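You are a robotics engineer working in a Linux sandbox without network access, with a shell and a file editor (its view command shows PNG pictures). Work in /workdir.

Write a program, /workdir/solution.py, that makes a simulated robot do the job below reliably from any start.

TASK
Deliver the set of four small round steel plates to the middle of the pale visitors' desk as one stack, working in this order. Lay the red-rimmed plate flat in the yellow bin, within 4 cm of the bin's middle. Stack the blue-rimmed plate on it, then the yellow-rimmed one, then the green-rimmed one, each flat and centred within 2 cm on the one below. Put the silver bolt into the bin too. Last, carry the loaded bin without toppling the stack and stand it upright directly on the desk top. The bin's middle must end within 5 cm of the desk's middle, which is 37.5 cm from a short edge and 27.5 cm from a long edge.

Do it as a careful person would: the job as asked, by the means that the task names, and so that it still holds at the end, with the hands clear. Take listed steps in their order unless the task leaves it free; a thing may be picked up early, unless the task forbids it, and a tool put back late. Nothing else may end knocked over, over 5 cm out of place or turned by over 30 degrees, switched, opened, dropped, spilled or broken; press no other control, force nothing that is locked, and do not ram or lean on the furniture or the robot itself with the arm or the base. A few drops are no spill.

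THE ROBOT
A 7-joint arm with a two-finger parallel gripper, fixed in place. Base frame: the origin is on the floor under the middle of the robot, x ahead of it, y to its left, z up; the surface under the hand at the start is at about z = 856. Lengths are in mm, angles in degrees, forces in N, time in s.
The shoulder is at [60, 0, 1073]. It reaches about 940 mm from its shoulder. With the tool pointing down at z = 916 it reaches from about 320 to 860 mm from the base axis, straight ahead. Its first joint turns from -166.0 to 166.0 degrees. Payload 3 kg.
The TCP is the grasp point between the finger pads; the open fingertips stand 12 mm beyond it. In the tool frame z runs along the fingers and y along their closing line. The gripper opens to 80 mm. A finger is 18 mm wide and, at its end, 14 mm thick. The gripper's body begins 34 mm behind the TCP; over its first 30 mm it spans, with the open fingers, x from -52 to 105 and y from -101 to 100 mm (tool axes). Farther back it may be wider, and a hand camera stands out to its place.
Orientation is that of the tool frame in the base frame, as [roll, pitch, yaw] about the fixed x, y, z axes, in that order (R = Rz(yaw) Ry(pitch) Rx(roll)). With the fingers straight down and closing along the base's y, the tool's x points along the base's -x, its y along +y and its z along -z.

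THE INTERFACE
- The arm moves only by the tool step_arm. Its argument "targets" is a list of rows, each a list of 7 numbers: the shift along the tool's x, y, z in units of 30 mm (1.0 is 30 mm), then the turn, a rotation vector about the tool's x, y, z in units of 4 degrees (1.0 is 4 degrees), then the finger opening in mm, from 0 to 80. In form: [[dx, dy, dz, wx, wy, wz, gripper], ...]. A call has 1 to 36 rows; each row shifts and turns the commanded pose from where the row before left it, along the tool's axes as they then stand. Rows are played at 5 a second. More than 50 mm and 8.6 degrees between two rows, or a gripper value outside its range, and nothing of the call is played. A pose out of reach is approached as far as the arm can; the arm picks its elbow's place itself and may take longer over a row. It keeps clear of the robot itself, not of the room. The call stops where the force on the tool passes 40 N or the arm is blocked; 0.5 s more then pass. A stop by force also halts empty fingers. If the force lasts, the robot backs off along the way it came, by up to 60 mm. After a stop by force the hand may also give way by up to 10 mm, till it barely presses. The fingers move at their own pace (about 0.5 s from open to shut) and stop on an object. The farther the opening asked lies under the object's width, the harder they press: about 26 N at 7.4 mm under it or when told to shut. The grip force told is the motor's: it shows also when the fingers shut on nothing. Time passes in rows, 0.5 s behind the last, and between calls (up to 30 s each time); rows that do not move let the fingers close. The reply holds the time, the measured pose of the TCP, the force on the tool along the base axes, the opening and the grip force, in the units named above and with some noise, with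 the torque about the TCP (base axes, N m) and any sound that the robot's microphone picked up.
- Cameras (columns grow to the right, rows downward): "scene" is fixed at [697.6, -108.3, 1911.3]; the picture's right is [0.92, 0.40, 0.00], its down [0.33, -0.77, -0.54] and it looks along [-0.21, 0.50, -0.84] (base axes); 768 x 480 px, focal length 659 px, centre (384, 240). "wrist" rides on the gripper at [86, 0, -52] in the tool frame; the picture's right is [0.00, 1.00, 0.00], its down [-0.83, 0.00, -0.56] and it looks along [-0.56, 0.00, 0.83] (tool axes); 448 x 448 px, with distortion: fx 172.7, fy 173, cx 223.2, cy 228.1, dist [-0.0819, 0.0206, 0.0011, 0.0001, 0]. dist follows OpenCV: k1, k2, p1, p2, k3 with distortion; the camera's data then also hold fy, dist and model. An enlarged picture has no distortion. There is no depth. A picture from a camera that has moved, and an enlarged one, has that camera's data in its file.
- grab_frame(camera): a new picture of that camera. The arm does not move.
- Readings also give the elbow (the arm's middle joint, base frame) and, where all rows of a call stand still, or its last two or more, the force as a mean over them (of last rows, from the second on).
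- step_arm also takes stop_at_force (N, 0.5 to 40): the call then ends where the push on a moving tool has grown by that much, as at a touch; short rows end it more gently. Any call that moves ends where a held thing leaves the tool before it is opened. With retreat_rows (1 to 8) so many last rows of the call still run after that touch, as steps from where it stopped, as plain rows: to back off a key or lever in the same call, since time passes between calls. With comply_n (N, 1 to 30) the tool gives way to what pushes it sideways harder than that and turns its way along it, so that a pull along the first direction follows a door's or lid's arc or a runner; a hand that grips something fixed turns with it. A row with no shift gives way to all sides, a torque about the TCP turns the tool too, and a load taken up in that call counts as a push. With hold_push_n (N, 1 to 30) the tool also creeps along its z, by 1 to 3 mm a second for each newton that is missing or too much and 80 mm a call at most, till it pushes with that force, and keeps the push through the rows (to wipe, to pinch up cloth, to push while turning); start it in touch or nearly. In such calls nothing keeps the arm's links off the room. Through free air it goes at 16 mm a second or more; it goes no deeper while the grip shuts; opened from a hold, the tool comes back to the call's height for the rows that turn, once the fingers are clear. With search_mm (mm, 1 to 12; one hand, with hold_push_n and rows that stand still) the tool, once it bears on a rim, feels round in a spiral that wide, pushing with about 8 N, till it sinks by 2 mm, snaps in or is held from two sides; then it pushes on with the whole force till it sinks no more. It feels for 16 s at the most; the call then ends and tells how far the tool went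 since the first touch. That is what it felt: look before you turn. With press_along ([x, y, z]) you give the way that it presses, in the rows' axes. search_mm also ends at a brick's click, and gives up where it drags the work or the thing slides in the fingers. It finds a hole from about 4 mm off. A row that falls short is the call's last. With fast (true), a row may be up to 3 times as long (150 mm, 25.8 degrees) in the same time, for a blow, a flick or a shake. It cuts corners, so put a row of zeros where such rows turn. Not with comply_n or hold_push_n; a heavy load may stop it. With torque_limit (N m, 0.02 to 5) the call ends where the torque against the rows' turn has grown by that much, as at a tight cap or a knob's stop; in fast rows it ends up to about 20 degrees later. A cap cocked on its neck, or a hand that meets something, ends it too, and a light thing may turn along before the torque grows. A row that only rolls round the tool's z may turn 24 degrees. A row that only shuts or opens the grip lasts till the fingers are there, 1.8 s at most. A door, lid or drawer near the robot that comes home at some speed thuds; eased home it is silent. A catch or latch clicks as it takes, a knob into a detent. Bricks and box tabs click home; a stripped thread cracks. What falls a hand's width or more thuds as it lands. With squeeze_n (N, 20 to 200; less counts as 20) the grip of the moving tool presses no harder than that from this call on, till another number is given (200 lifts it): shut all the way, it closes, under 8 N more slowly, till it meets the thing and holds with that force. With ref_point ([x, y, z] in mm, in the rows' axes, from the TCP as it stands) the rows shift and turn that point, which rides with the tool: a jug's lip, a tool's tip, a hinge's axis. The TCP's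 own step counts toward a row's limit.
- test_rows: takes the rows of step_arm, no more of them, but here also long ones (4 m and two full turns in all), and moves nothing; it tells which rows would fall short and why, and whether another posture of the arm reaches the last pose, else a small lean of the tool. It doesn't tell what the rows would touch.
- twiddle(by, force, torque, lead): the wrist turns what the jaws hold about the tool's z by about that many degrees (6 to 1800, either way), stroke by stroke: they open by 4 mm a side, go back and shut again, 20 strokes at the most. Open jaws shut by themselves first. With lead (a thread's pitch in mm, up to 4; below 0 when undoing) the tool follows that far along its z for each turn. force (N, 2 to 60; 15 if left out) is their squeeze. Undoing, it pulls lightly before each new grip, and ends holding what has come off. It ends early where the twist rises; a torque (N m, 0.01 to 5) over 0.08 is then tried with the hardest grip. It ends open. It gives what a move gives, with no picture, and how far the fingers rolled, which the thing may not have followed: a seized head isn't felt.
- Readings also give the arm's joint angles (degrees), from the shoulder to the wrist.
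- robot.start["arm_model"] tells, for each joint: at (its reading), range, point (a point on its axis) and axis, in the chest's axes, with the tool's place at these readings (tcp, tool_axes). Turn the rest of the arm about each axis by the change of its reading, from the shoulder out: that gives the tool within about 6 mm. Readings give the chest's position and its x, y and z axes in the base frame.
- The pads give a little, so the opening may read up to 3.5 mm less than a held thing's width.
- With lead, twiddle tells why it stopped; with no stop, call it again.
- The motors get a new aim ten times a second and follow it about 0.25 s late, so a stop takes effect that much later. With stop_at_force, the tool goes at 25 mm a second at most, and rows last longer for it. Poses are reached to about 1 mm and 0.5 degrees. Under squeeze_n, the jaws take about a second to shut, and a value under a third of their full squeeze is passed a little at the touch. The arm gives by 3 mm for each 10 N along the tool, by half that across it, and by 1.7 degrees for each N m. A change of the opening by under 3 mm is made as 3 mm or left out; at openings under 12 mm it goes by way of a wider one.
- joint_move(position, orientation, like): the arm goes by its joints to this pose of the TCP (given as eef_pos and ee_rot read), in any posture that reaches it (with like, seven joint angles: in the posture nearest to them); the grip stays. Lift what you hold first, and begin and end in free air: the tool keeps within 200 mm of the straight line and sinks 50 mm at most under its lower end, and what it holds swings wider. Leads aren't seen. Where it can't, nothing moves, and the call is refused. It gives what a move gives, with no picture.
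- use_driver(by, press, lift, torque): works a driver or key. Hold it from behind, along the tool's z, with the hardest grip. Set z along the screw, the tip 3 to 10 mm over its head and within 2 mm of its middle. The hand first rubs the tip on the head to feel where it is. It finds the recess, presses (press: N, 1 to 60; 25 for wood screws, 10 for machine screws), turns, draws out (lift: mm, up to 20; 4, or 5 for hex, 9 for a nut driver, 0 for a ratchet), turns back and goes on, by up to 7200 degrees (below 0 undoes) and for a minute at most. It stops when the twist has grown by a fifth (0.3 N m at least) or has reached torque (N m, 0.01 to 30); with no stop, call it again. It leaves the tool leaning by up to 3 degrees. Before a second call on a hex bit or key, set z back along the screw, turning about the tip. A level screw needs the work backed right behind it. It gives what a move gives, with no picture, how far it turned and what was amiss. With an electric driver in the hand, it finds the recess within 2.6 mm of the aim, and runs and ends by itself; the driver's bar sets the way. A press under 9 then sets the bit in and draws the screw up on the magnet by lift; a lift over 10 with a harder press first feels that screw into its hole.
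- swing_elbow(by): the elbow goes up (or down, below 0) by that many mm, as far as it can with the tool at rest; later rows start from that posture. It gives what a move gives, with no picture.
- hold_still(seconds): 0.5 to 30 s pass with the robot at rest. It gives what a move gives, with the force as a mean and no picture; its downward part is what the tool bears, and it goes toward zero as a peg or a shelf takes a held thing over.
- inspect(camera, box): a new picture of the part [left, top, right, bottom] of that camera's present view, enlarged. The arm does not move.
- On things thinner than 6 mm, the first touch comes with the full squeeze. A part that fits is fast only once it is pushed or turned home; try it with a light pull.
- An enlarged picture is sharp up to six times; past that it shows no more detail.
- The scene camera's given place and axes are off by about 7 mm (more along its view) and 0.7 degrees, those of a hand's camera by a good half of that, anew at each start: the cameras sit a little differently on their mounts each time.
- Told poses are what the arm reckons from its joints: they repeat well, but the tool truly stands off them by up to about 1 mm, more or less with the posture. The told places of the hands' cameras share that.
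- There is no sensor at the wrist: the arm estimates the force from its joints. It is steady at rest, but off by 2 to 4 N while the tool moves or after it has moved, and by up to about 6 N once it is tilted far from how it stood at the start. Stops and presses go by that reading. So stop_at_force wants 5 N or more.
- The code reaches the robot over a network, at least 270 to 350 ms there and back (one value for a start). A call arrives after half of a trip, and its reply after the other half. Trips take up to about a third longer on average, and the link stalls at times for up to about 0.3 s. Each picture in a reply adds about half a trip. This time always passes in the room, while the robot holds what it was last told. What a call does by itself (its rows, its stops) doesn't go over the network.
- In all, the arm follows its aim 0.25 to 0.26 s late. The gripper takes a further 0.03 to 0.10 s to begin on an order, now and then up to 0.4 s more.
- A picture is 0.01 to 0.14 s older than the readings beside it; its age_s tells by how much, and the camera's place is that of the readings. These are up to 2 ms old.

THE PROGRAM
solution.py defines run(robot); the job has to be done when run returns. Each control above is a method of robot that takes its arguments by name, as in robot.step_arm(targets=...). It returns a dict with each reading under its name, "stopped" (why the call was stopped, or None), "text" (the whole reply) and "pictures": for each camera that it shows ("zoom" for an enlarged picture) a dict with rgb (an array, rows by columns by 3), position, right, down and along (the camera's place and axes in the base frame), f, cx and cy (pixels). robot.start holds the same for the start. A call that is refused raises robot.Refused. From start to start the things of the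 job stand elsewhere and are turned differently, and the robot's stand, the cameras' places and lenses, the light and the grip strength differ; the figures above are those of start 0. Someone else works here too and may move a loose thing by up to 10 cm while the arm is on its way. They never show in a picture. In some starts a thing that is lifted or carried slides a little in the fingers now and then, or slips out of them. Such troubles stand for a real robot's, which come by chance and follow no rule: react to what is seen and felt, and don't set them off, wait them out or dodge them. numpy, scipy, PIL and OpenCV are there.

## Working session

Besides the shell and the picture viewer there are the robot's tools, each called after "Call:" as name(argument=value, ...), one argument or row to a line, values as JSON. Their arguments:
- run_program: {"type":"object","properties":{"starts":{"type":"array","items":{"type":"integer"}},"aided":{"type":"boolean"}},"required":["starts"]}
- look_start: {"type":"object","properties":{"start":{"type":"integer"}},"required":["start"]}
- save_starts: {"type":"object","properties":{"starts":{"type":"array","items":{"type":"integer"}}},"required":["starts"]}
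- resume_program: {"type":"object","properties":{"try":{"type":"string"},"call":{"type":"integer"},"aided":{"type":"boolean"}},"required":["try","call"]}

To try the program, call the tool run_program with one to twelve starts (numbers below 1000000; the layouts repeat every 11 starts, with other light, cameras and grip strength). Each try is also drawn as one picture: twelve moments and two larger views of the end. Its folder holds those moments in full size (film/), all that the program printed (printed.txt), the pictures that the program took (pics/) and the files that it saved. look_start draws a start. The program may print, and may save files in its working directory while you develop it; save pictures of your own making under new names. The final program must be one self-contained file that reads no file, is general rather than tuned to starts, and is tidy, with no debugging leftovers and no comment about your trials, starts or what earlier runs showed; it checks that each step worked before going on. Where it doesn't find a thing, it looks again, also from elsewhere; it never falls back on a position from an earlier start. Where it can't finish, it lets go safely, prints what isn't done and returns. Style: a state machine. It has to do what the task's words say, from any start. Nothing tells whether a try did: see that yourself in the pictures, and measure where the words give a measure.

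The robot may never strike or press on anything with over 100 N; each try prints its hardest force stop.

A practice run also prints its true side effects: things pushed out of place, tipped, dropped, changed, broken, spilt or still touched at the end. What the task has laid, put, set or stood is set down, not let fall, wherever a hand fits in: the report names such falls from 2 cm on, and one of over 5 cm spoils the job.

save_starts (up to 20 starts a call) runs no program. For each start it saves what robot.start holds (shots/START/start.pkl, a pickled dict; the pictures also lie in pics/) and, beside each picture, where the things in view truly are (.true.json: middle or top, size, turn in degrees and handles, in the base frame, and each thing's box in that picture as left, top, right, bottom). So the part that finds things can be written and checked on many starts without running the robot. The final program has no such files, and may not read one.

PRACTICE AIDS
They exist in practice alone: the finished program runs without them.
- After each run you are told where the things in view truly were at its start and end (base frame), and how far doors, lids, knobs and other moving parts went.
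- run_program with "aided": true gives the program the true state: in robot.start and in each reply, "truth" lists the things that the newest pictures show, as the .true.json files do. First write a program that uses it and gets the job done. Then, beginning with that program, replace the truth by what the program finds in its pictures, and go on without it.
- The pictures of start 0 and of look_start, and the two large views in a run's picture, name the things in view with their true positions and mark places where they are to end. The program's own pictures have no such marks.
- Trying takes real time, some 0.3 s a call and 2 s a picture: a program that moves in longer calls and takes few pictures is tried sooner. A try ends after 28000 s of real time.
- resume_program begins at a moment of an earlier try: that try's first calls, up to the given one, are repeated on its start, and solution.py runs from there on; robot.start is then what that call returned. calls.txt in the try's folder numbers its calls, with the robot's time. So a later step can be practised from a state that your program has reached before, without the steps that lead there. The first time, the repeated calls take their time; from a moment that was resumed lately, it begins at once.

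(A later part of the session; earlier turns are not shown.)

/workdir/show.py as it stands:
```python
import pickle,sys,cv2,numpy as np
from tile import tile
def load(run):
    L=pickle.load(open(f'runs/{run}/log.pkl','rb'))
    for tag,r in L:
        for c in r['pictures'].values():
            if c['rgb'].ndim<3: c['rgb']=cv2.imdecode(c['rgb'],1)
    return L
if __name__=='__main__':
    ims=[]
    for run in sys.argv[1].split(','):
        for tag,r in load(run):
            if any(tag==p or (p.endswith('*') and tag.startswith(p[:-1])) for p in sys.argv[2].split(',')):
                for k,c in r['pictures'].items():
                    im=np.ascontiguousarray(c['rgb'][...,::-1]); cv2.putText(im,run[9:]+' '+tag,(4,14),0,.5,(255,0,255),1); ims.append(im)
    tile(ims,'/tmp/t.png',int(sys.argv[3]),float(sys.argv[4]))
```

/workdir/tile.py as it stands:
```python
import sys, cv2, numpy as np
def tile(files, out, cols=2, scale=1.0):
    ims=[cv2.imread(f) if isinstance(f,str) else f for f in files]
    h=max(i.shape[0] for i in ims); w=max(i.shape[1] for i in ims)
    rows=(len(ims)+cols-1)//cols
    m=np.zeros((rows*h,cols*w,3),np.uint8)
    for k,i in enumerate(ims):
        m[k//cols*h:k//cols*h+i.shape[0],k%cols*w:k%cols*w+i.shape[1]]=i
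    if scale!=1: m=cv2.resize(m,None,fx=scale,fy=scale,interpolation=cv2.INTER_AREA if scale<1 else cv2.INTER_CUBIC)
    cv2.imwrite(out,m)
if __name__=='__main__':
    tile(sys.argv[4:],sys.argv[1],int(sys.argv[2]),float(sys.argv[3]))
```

View /tmp/t.png

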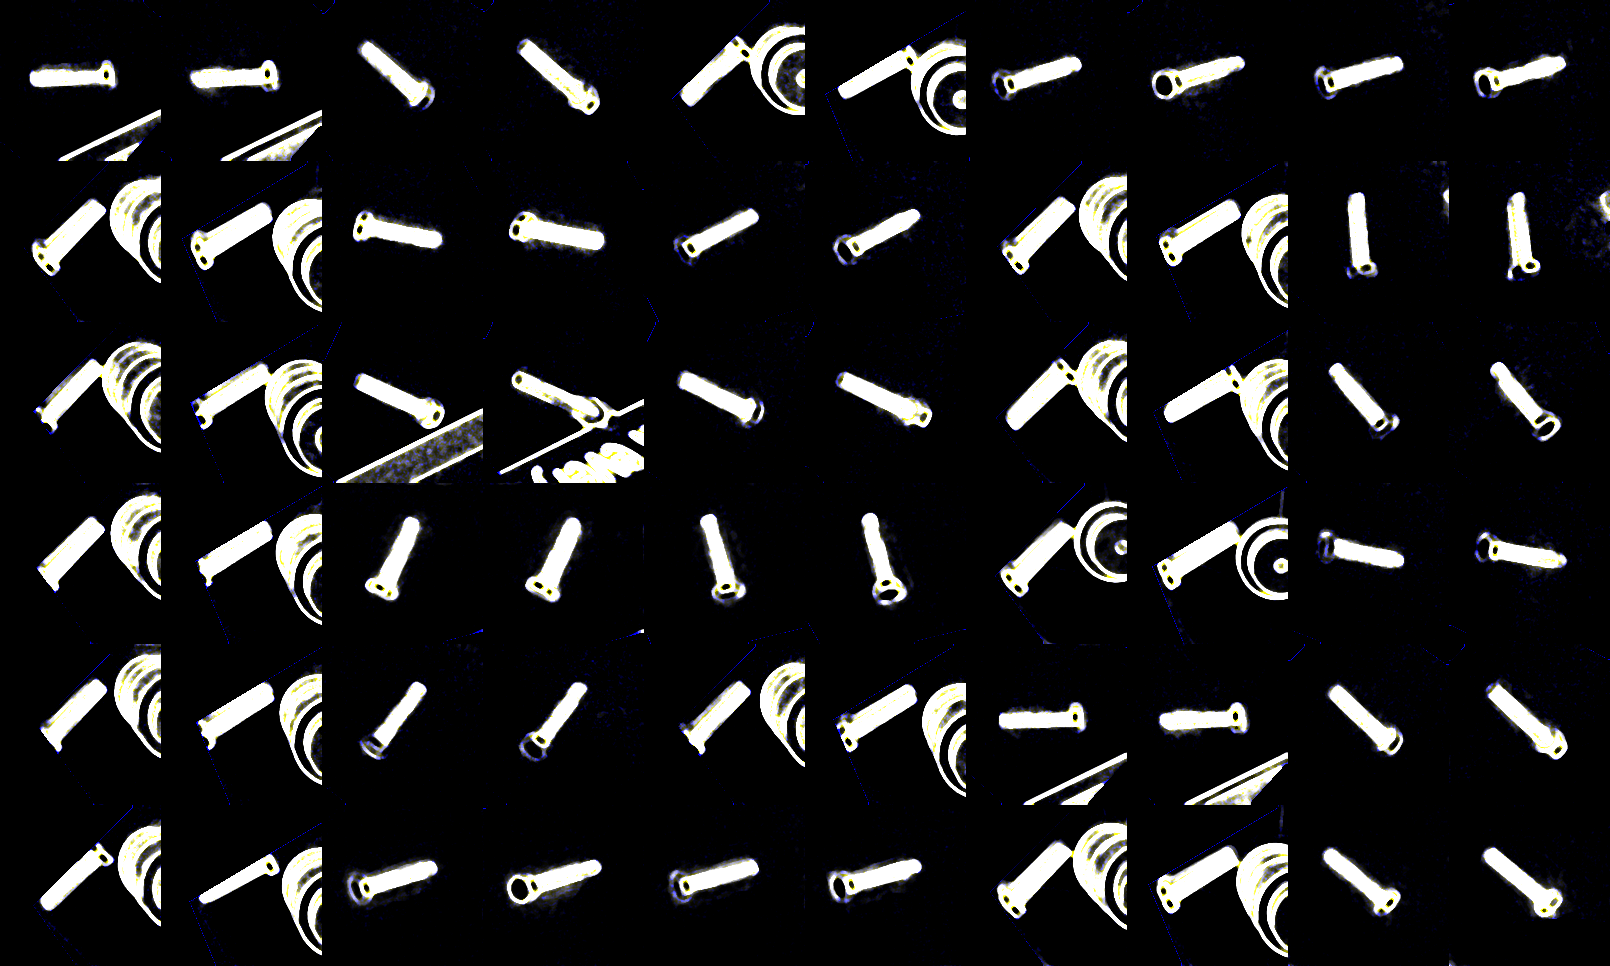

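```bash
cd /workdir; ls; wc -l src/* *.py; cat src/a_base.py
```

```text
aided.py
aided2.py
aided_lib.py
dev.py
exp_head.py
geo.py
pics
runs
shots
show.py
solution.py
src
start0
stats.py
t1.py
t2.py
t3.py
t4.py
t5.py
t_desk.py
tile.py
   126 src/a_base.py
   228 src/b_see.py
    56 src/c_find.py
    44 src/d_bolt.py
   215 aided.py
   234 aided2.py
   201 aided_lib.py
    29 dev.py
    41 exp_head.py
    18 geo.py
    16 show.py
   234 solution.py
    31 stats.py
     8 t1.py
    31 t2.py
    22 t3.py
    15 t4.py
    16 t5.py
     6 t_desk.py
    12 tile.py
  1583 total
"""Stack four steel plates in the yellow bin, add the bolt, and stand the bin at the desk's middle.

Lengths are in mm and angles in degrees, in the base frame unless said otherwise.
"""
import itertools
from dataclasses import dataclass, replace

import cv2
import numpy as np
from scipy.spatial.transform import Rotation

DESK_Z = 856.0
DESK_HALF = np.array([275.0, 375.0])
ORDER = ("red", "blue", "yellow", "green")
HUES = {"red": (0, 28), "blue": (218, 35), "yellow": (50, 28), "green": (135, 40), "brown": (24, 22)}
PLATE_HEIGHT, FLANGE_HEIGHT, FLANGE_RADIUS, HUB_RADIUS = 12.0, 5.0, 27.0, 20.0
BIN_FLOOR, BIN_SILL, BIN_RIM = 4.0, 39.0, 70.0
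SHOULDER = np.array([60.0, 0.0, 1073.0])
UP = np.array([0.0, 0.0, 1.0])


# ---------------------------------------------------------------- geometry

def unit(angle):
    return np.array([np.cos(np.radians(angle)), np.sin(np.radians(angle)), 0.0])


def bearing(vector):
    return np.degrees(np.arctan2(vector[1], vector[0]))


def wrap(angle, period=360.0):
    return (angle + period / 2) % period - period / 2


def normalised(vectors):
    return vectors / np.linalg.norm(vectors, axis=-1, keepdims=True)


def apart(a, b):
    """Distance of two points as seen from above."""
    return float(np.hypot(a[0] - b[0], a[1] - b[1]))


def turned(yaw):
    return Rotation.from_euler("z", yaw, degrees=True).as_matrix()


def corners(box):
    """The eight corners of a box given as (x0, x1, y0, y1, z0, z1)."""
    return np.array(list(itertools.product(*np.reshape(box, (3, 2)))), float)


def circle(radius, z, count=32):
    return np.array([radius * unit(a) + z * UP for a in np.arange(count) * 360 / count])


def skin(box, step=5.0):
    """Points spread over the faces of a box."""
    ticks = [np.linspace(a, b, int(np.ceil((b - a) / step)) + 1) for a, b in np.reshape(box, (3, 2))]
    grid = np.stack(np.meshgrid(*ticks, indexing="ij"), -1)
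    outer = np.ones(grid.shape[:3], bool)
    outer[1:-1, 1:-1, 1:-1] = False
    return grid[outer]


@dataclass
class Thing:
    """Where a rigid thing is: the middle of its underside and its axes (as columns)."""
    origin: np.ndarray
    axes: np.ndarray

    def at(self, points):
        return np.asarray(points, float) @ self.axes.T + self.origin

    def local(self, points):
        return (points - self.origin) @ self.axes

    @property
    def yaw(self):
        return bearing(self.axes[:, 0])

    @property
    def tilt(self):
        return np.degrees(np.arccos(min(1.0, abs(self.axes[2, 2]))))


# The bin's x runs from its low front wall to its rear wall.
BIN_WALLS = [(-100, 100, 71, 75, 0, BIN_RIM), (-100, 100, -75, -71, 0, BIN_RIM), (96, 100, -75, 75, 0, BIN_RIM),
             (-100, -96, -75, 75, 0, BIN_SILL), (-100, -96, 58, 75, 0, BIN_RIM), (-100, -96, -75, -58, 0, BIN_RIM)]
BIN_LIP = (84, 96, -71, 71, 55, 63)
SCALE = (-128, 92, -85, 85, -18, 0)
BOLT = (-29, 29, -10, 10, 0, 17)


@dataclass
class Outline:
    """The look of a thing: convex parts, each with +1 if the colour lies inside it and -1 if outside."""
    colour: str
    parts: list
    lowest: float = -1.0   # borders below this height of the thing aren't trusted


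FLANGE = np.vstack([circle(FLANGE_RADIUS, 0), circle(FLANGE_RADIUS, FLANGE_HEIGHT)])
HUB = np.vstack([circle(HUB_RADIUS, FLANGE_HEIGHT), circle(HUB_RADIUS, PLATE_HEIGHT)])
OUTLINES = {colour: Outline(colour, [(FLANGE, 1), (HUB, -1), (HUB[32:], -1)]) for colour in ORDER}
OUTLINES["desk"] = Outline("pale", [(corners((-275, 275, -375, 375, 0, 0))[::2], 1)])
OUTLINES["bin"] = Outline("yellow", [
    (np.array([(x, y, top) for x, y in path] + [(0.98 * x, 0.97 * y, 0) for x, y in path]), 1) for path, top in (
        ([(-100, 62), (-100, 70), (-95, 75), (95, 75), (100, 70)], BIN_RIM),
        ([(-100, -62), (-100, -70), (-95, -75), (95, -75), (100, -70)], BIN_RIM),
        ([(95, 75), (100, 70), (100, -70), (95, -75)], BIN_RIM),
        ([(-100, 70), (-100, -70)], BIN_SILL))], lowest=15.0)


def hand_boxes(gap):
    """The hand as boxes in the tool frame: body, camera and wrist first, then the fingers."""
    boxes = [(-22, 22, -102, 102, -60, -34), (-31, 31, -104, 106, -125, -60), (-52, -29, -15, 15, -83, -46),
             (84, 108, -15, 15, -80, -48), (74, 111, -15, 15, -84, -58), (28, 84, -7, 7, -100, -67),
             (-46, 46, -90, 46, -270, -110)]
    for half_width, inner, outer, z0, z1 in ((9.5, 0, 14, -6, 12), (10, 4, 20, -14, -6), (11, 8, 26, -34, -14)):
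        inner, outer = gap / 2 + inner, gap / 2 + outer
        boxes += [(-half_width, half_width, inner, outer, z0, z1), (-half_width, half_width, -outer, -inner, z0, z1)]
    return np.array(boxes, float).reshape(-1, 3, 2)
```

```bash
cd /workdir; cat src/b_see.py
```

```text
# ---------------------------------------------------------------- pictures

class Calibration:
    """What is learnt about a camera: its error on the mount and its colour cast."""

    def __init__(self):
        self.mount = np.zeros(6)
        self.gains = np.ones(3, np.float32)


class View:
    """One picture with the camera that took it."""

    def __init__(self, picture, calibration, reading=None):
        self.picture, self.calibration = picture, calibration
        self.focal = picture["f"]
        self.matrix = np.array([[picture["f"], 0, picture["cx"] - 0.5],
                                [0, picture.get("fy", picture["f"]), picture["cy"] - 0.5], [0, 0, 1]])
        self.distortion = np.array(picture.get("dist", [0] * 5), float)
        self.told_axes = np.array([picture["right"], picture["down"], picture["along"]], float).T
        self.rgb = cv2.GaussianBlur(picture["rgb"].astype(np.float32), (0, 0), 0.7 if self.focal < 300 else 1.2)
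        self.clear = np.ones(self.rgb.shape[:2], bool) if reading is None else ~self._hand_pixels(reading)
        self._edges = {}

    @property
    def position(self):
        return self.picture["position"] + self.told_axes @ self.calibration.mount[:3]

    @property
    def axes(self):
        return self.told_axes @ Rotation.from_rotvec(self.calibration.mount[3:]).as_matrix()

    def directions(self, pixels):
        """Unit rays through pixels, in the camera's frame."""
        flat = cv2.undistortPointsIter(np.reshape(pixels, (-1, 1, 2)).astype(float), self.matrix, self.distortion,
                                       None, None, (cv2.TERM_CRITERIA_COUNT, 12, 0))[:, 0]
        return normalised(np.c_[flat, np.ones(len(flat))])

    def pixels(self, points):
        """Where points appear; those behind the camera get a place far outside the picture."""
        x, y, depth = np.moveaxis((points - self.position) @ self.axes, -1, 0)
        x, y = x / np.maximum(depth, 1), y / np.maximum(depth, 1)
        k1, k2, p1, p2, k3 = self.distortion
        r2 = np.minimum(x * x + y * y, 6)
        radial = 1 + r2 * (k1 + r2 * (k2 + r2 * k3))
        bent = np.stack([x * radial + 2 * p1 * x * y + p2 * (r2 + 2 * x * x),
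                         y * radial + 2 * p2 * x * y + p1 * (r2 + 2 * y * y)], -1)
        bent[(depth <= 1) | (r2 >= 6)] = -9
        return bent * np.diag(self.matrix)[:2] + self.matrix[:2, 2]

    def sample(self, layer, points):
        """A layer of the picture at a 2D array of points, and 1 where those points are in clear view."""
        where = self.pixels(points).astype(np.float32)
        seen = cv2.remap(self.clear.astype(np.float32), where, None, cv2.INTER_NEAREST)
        return cv2.remap(layer.astype(np.float32), where, None, cv2.INTER_LINEAR), seen

    def _hand_pixels(self, reading):
        height, width = self.rgb.shape[:2]
        grid = np.stack(np.meshgrid(np.arange(1.5, width, 4), np.arange(1.5, height, 4)), -1)
        tool = Thing(np.array(reading["eef_pos"]), Rotation.from_euler("xyz", reading["ee_rot"], degrees=True).as_matrix())
        rays = self.directions(grid) @ self.axes.T @ tool.axes
        boxes = np.delete(hand_boxes(reading["finger_gap"]), [3, 4, 5], 0) + [-3, 3]
        reach = (boxes - tool.local(self.position)[:, None])[:, None] / (rays[..., None] + 1e-9)
        enter, leave = reach.min(3).max(2), reach.max(3).min(2)
        hidden = ((enter < leave) & (enter > 0)).any(0).reshape(grid.shape[:2])
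        return cv2.resize(hidden.astype(np.float32), (width, height)) > 0.1

    def balanced(self):
        gains = self.calibration.gains
        return np.minimum(self.rgb * gains, 255 * gains.min())

    def colour(self, name):
        """A layer that is above zero where the picture has that colour."""
        rgb = self.balanced()
        hue, spread = np.radians(HUES[name])
        phases = np.radians([0, 120, 240]) - hue
        along, across = rgb @ np.cos(phases), rgb @ np.sin(phases)
        return (along - np.abs(across) / np.tan(spread) - 0.12 * rgb.max(2) - 3).astype(np.float32)

    def paleness(self):
        """The darkest channel, as a share of the brightest large surface in view."""
        grey = self.balanced().min(2)
        return grey / np.percentile(grey[self.clear], 96)

    def edges(self, name):
        """Rays to the border of a colour (or of 'pale' things), and the directions that lead out of it."""
        if name not in self._edges:
            layer = self.paleness() if name == "pale" else self.colour(name)
            high, low = cv2.dilate(layer, np.ones((5, 5))), cv2.erode(layer, np.ones((5, 5)))
            usable = self.clear & ((high > 0.6) & (low < 0.8 * high) if name == "pale" else (high > 3) & (low < 0))
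            slope = np.gradient(cv2.GaussianBlur(layer, (0, 0), 1.0))
            layer, found = layer - (high + low) / 2, []
            for down, right in ((0, 1), (1, 0)):
                beyond = np.roll(layer, (-down, -right), (0, 1))
                row, col = np.nonzero(((layer * beyond < 0) & usable)[:-1, :-1])
                share = layer[row, col] / (layer - beyond)[row, col]
                found.append(np.c_[col + right * share, row + down * share, slope[1][row, col], slope[0][row, col]])
            found = np.vstack(found + [[0, 0, 1, 0]])
            rays = self.directions(found[:, :2])
            outward = self.directions(found[:, :2] - normalised(found[:, 2:] + 1e-9)) - rays
            self._edges[name] = rays, normalised(outward)
        rays, outward = self._edges[name]
        return rays @ self.axes.T, outward @ self.axes.T


def match_outline(view, thing, outline, gate):
    """Pair the colour's border with the thing's outline.

    Gives, for each pair within the gate, the gap (as an angle), the outline's normal, the point on the outline
    (from the camera) and the number of the outline's edge.
    """
    rays, outward = view.edges(outline.colour)
    middle = thing.origin - view.position
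    distance = np.linalg.norm(middle)
    size = max(np.linalg.norm(part, axis=1).max() for part, _ in outline.parts) + gate
    if size < distance:
        near = rays @ middle > np.sqrt(distance ** 2 - size ** 2)
        rays, outward = rays[near], outward[near]
    best = np.full(len(rays), gate / distance + 0.7 / view.focal)
    gaps, normals, points, numbers = np.zeros(len(rays)), 0 * rays, 0 * rays, np.full(len(rays), -1)
    for index, (part, sign) in enumerate(outline.parts):
        hull = thing.at(part) - view.position
        ring = cv2.convexHull((hull[:, :2] / np.maximum(-hull[:, 2:], 1)).astype(np.float32), returnPoints=False)[:, 0]
        start, along = hull[ring], hull[np.roll(ring, -1)] - hull[ring]
        normal = normalised(np.cross(start, along))
        normal *= -np.sign(normal @ hull.mean(0))[:, None]
        edge = (rays @ normal.T).argmax(1)
        normal, start, along = normal[edge], start[edge], along[edge]
        gap = (rays * normal).sum(1)
        better = (np.abs(gap) < best) & (sign * (outward * normal).sum(1) > 0.75)
        across = np.cross(rays, normal)
        share = np.clip(-(start * across).sum(1) / ((along * across).sum(1) + 1e-9), 0, 1)
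        best[better], gaps[better], normals[better] = np.abs(gap[better]), gap[better], normal[better]
        points[better], numbers[better] = (start + share[:, None] * along)[better], 100 * index + ring[edge[better]]
    paired = (numbers >= 0) & (thing.local(points + view.position)[:, 2] > outline.lowest)
    return gaps[paired], normals[paired], points[paired], numbers[paired]


def fit_outlines(views, models, gates, calibrate=False):
    """Move things till their outlines lie on the colour borders in all views.

    A model is (thing, outline, freedom); freedom tells how far its shift and its turn, about the base
    axes, are expected to change. With calibrate, the camera's mount is corrected along with them.
    """
    freedom = np.concatenate([np.r_[f[:3], np.radians(f[3:])] for *_, f in models]
                             + [np.r_[[4.0] * 3, [0.01] * 3] * calibrate])
    total = np.zeros(len(freedom))
    for gate in gates:
        normal_matrix, pull = np.eye(len(freedom)), -total
        for view, (index, (thing, outline, _)) in itertools.product(views, enumerate(models)):
            gaps, normals, points, _ = match_outline(view, thing, outline, gate)
            ranges = np.linalg.norm(points, axis=1, keepdims=True)
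            rows = np.zeros((len(gaps), len(freedom)))
            lever = points + view.position - thing.origin
            rows[:, 6 * index:6 * index + 6] = np.c_[normals, np.cross(lever, normals)] / ranges
            rows[:, -6:] = -np.c_[normals @ view.told_axes, np.cross(points, normals) @ view.axes] / ranges
            rows *= freedom
            noise = 0.5 / view.focal + 0.3 / ranges[:, 0]
            tolerance = 0.4 * gate / ranges[:, 0] + 0.3 / view.focal
            weights = min(1, 60 / max(len(gaps), 1)) / noise ** 2 / (1 + (gaps / tolerance) ** 2)
            normal_matrix += rows.T @ (rows * weights[:, None])
            pull = pull + rows.T @ (gaps * weights)
        step = np.linalg.solve(normal_matrix, pull)
        total += step
        *moves, mount = (step * freedom).reshape(-1, 6)
        for (thing, *_), move in zip(models, moves):
            thing.origin = thing.origin + move[:3]
            thing.axes = Rotation.from_rotvec(move[3:]).as_matrix() @ thing.axes
        views[0].calibration.mount += mount


def plan_grid(frame, half, step, z):
    """Points of a level grid at height z, around a frame's origin and along its axes."""
    ticks = [np.arange(-h, h + step / 2, step) for h in half]
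    x, y = np.meshgrid(*ticks, indexing="ij")
    grid = x[..., None] * unit(frame.yaw) + y[..., None] * unit(frame.yaw + 90) + frame.origin
    grid[..., 2] = z
    return grid


def bar_kernel(length, width, angle, step):
    """A rectangle turned by an angle, as a filter on a plan grid."""
    reach = int(np.hypot(length, width) / 2 / step) + 1
    x, y = np.mgrid[-reach:reach + 1, -reach:reach + 1] * step
    cos, sin = unit(angle)[:2]
    inside = np.minimum(length / 2 - np.abs(x * cos + y * sin), width / 2 - np.abs(y * cos - x * sin))
    return np.clip(inside / step + 0.5, 0, 1).astype(np.float32)


def filtered(layer, kernel):
    return cv2.filter2D(layer, -1, kernel, borderType=cv2.BORDER_CONSTANT)


def peak(layer):
    return np.unravel_index(layer.argmax(), layer.shape)


def best_rectangle(evidence, grid, size, step):
    """The place and turn of a rectangle that covers the most evidence."""
    scores = np.array([filtered(evidence, bar_kernel(*size, angle, step)) for angle in range(0, 180, 2)])
    turn, *cell = peak(scores)
    return grid[tuple(cell)].copy(), 2.0 * turn + bearing(grid[1, 0] - grid[0, 0]), scores.max() * step ** 2 / np.prod(size)


def find_desk(views):
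    """The desk top, roughly; its x axis points away from the robot, across the short way."""
    grid = plan_grid(Thing(SHOULDER, np.eye(3)), (1200, 1200), 12, DESK_Z)
    evidence = np.zeros(grid.shape[:2], np.float32)
    for view in views:
        layer = np.where(view.paleness() > 0.72, 1, np.where(view.colour("yellow") > 0, 0.3, -0.4))
        evidence += np.prod(view.sample(layer, grid), 0) / len(views)
    origin, yaw, score = best_rectangle(evidence, grid, 2 * DESK_HALF, 12)
    if score < 0.2:
        return None
    return Thing(origin, turned(yaw if unit(yaw) @ (origin - SHOULDER) > 0 else yaw + 180))


def balance_colours(views, desk):
    """Take the colour cast out, so that the desk top is grey."""
    grid = plan_grid(desk, DESK_HALF - 20, 10, DESK_Z)
    colours = []
    for view in views:
        rgb, seen = view.sample(view.rgb, grid)
        colours.append(rgb[(seen > 0) & (rgb.max(2) < 245) & (rgb.min(2) > 0.55 * np.median(rgb[seen > 0]))])
    colours = np.vstack(colours)
    views[0].calibration.gains = np.median(colours[:, 1:2] / colours, 0)
    for view in views:
        view._edges.clear()
```

```bash
cd /workdir; cat src/c_find.py src/d_bolt.py dev.py
```

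```text
# ---------------------------------------------------------------- finding things

ON_LEVEL = np.array([20, 20, 0, 0, 0, 0.0])
ANYHOW = np.array([20, 20, 10, 25, 25, 0.0])


def support(views, thing, outline):
    """How many of the outline's edges lie on the colour's border, in each view."""
    return np.array([len(set(match_outline(view, thing, outline, 1.0)[3])) for view in views])


def ring_kernel(inner, outer, step):
    x, y = np.mgrid[-44:45:step, -44:45:step]
    ring = ((np.hypot(x, y) >= inner) & (np.hypot(x, y) <= outer)).astype(np.float32)
    return ring / ring.sum()


def plate_guesses(views, colour, frame, half, levels, count=3):
    """The likeliest places for a ring of that colour round a hub without it."""
    kernel = ring_kernel(20, 28, 2) - ring_kernel(0, 14, 2) - 0.3 * ring_kernel(36, 44, 2)
    grids = np.array([plan_grid(frame, half, 2, level + 7) for level in levels])
    scores = np.zeros(grids.shape[:3], np.float32)
    for view in views:
        mask = view.colour(colour) > 0
        for score, grid in zip(scores, grids):
            score += np.maximum(filtered(np.prod(view.sample(mask, grid), 0), kernel), -0.1)
    guesses = []
    while len(guesses) < count and scores.max() > 0.12:
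        guesses.append(grids[peak(scores)] - 7 * UP)
        scores[np.linalg.norm((grids - guesses[-1])[..., :2], axis=-1) < 25] = 0
    return guesses


def fit_plate(views, colour, guess, freedom):
    plate = replace(guess)
    fit_outlines(views, [(plate, OUTLINES[colour], ON_LEVEL)], (9, 6, 4))
    fit_outlines(views, [(plate, OUTLINES[colour], freedom)], (5, 4, 3, 2, 2, 1.5, 1.5))
    return plate, support(views, plate, OUTLINES[colour])


def find_bin(views, desk):
    grid = plan_grid(desk, DESK_HALF + 60, 6, DESK_Z + 40)
    yellow, seen = np.sum([(np.prod(s, 0), s[1]) for s in (v.sample(v.colour("yellow") > 0, grid) for v in views)], 0)
    origin, yaw, score = best_rectangle((yellow / np.maximum(seen, 1)) ** 2 - 0.5, grid, (200, 150), 6)
    if score < 0.1:
        return None
    fits = [fit_bin(views, Thing(origin - 30 * UP, turned(yaw + turn))) for turn in (0, 90, 180, 270)]
    return fits


def fit_bin(views, guess, freedom=(20, 20, 10, 2, 2, 10)):
    tray = replace(guess)
    fit_outlines(views, [(tray, OUTLINES["bin"], np.array(freedom))], (20, 15, 10, 8, 5, 4, 3, 2, 2))
    return tray, np.array([len(match_outline(view, tray, OUTLINES["bin"], 1.5)[0]) for view in views])


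def bolt_guesses(views, frame, half, level, allowed, count=4):
    """The likeliest places for a small bar that stands out from plain ground."""
    grid = plan_grid(frame, half, 2.5, level + 6)
    contrasts = []
    for view in views:
        pale, seen = view.sample(view.paleness(), grid)
        grey = np.clip(200 + 80 * np.log(np.where(seen > 0, pale, 0.8) + 0.1), 0, 255).astype(np.uint8)
        contrast = np.abs(grey - cv2.medianBlur(grey, 15).astype(np.float32))
        contrasts.append(np.ma.masked_where(seen == 0, np.clip((contrast - 2) / 10, 0, 1)))
    contrast = np.ma.median(np.ma.array(contrasts), 0).filled(0).astype(np.float32) * allowed(grid)
    scores = np.zeros_like(contrast)
    for angle in range(0, 180, 15):
        bar, near, far = (bar_kernel(*size, angle, 2.5) for size in ((58, 11), (62, 22), (80, 40)))
        around = (filtered(contrast, far) - filtered(contrast, near)) / (far.sum() - near.sum())
        scores = np.maximum(scores, filtered(contrast, bar / bar.sum()) - 1.5 * around)
    guesses = []
    while len(guesses) < count and scores.max() > 0.2:
        guesses.append(grid[peak(scores)] - 6 * UP)
        scores[np.linalg.norm((grid - guesses[-1])[..., :2], axis=-1) < 35] = 0
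    return guesses


def fit_bolt(view, guess):
    """The bolt by its thread, in an enlarged picture; its x axis points to the head."""
    step = 0.35
    grid = plan_grid(Thing(guess, np.eye(3)), (56, 56), step, guess[2] + 8)
    grey, seen = view.sample(np.log(view.picture["rgb"].mean(2) + 25), grid)
    ripple = np.abs(cv2.GaussianBlur(grey, (0, 0), 0.7) - cv2.GaussianBlur(grey, (0, 0), 1.6))
    ripple = cv2.blur(ripple, (4, 4))[::2, ::2] * cv2.erode(seen, np.ones((9, 9)))[::2, ::2]
    grid, step = grid[::2, ::2], 2 * step
    plain = np.median(ripple[ripple > 0]) if ripple.any() else 1.0
    rough = np.clip((ripple - 1.5 * plain) / (plain + 0.008), 0, 1).astype(np.float32)
    thread = cv2.medianBlur(cv2.medianBlur(rough, 5), 5)
    size, around = (50, 9), (60, 20)
    scores = np.array([filtered(thread, 2.0 * np.pad(a, (len(b) - len(a)) // 2) / a.sum() - b / a.sum() * 0.5) / 1.5
                       for a, b in ((bar_kernel(*size, angle, step), bar_kernel(*around, angle, step)) for angle in range(0, 180, 3))])
    turn, *cell = peak(scores)
    shank = Thing(grid[tuple(cell)] - 8 * UP, turned(3.0 * turn))
    x, y, _ = np.moveaxis(shank.local(grid), -1, 0)
    ends = [rough[(np.abs(side * x - 27) < 10) & (np.abs(np.abs(y) - 9) < 3)].sum() for side in (1, -1)]
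    yaw = shank.yaw + 180 * np.argmax(ends)
    return Thing(shank.origin + 3 * unit(yaw), turned(yaw)), scores.max(), rough, thread, ends
import pickle,json,time,glob,sys
from show import load
from tile import tile
exec(open('src/a_base.py').read()+open('src/b_see.py').read()+open('src/c_find.py').read())
np.set_printoptions(suppress=True,linewidth=200,precision=1)
RUNS=sorted([r[5:] for r in glob.glob('runs/008*')+glob.glob('runs/010*')],key=lambda r:int(r.split('start')[1]))
def mk(r,cal): return View(list(r['pictures'].values())[0],cal,r['read'])
def draw(view,items,scale=2):
    im=cv2.resize(np.ascontiguousarray(view.picture['rgb'][...,::-1]),None,fx=scale,fy=scale,interpolation=cv2.INTER_CUBIC)
    for thing,outline in items:
        rays,_=view.edges(outline.colour); uv=view.pixels(view.position+rays*100)
        for u,v in ((uv+.5)*scale-.5).round().astype(int):
            if 0<=u<im.shape[1] and 0<=v<im.shape[0]: im[v,u]=(255,0,255)
        for part,sg in outline.parts:
            h=thing.at(part)-view.position; ring=cv2.convexHull((h[:,:2]/-h[:,2:]).astype(np.float32),returnPoints=False)[:,0]; P=thing.at(part)[ring]
            for A,B in zip(P,np.roll(P,-1,0)):
                uv=view.pixels(np.linspace(A,B,int(np.linalg.norm(A-B)/5)+2)); cv2.polylines(im,[(((uv+.5)*scale-.5)*16).astype(np.int32)],False,(255,255,0),1,cv2.LINE_AA,4)
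    return im
def survey(L):
    cal=Calibration(); S=[r for t,r in L if t.startswith('survey')]; V=[mk(r,cal) for r in S]
    desk=find_desk(V); balance_colours(V,desk)
    fit_outlines(V,[(desk,OUTLINES['desk'],np.array([30,30,0,0,0,5.]))],(30,20,12,8,5))
    plates=[]
    for c in ORDER:
        f=[fit_plate(V,c,Thing(g,np.eye(3)),ON_LEVEL) for g in plate_guesses(V,c,desk,DESK_HALF,[DESK_Z])]
        plates.append(sorted(f,key=lambda x:-x[1].sum()))
    fit_outlines(V,[(desk,OUTLINES['desk'],np.array([30,30,0,0,0,5.]))]+[(p[0][0],OUTLINES[c],ON_LEVEL) for p,c in zip(plates,ORDER)],(8,6,4,3,2,2),True)
    return cal,S,V,desk,plates
exec(open('src/d_bolt.py').read())
```

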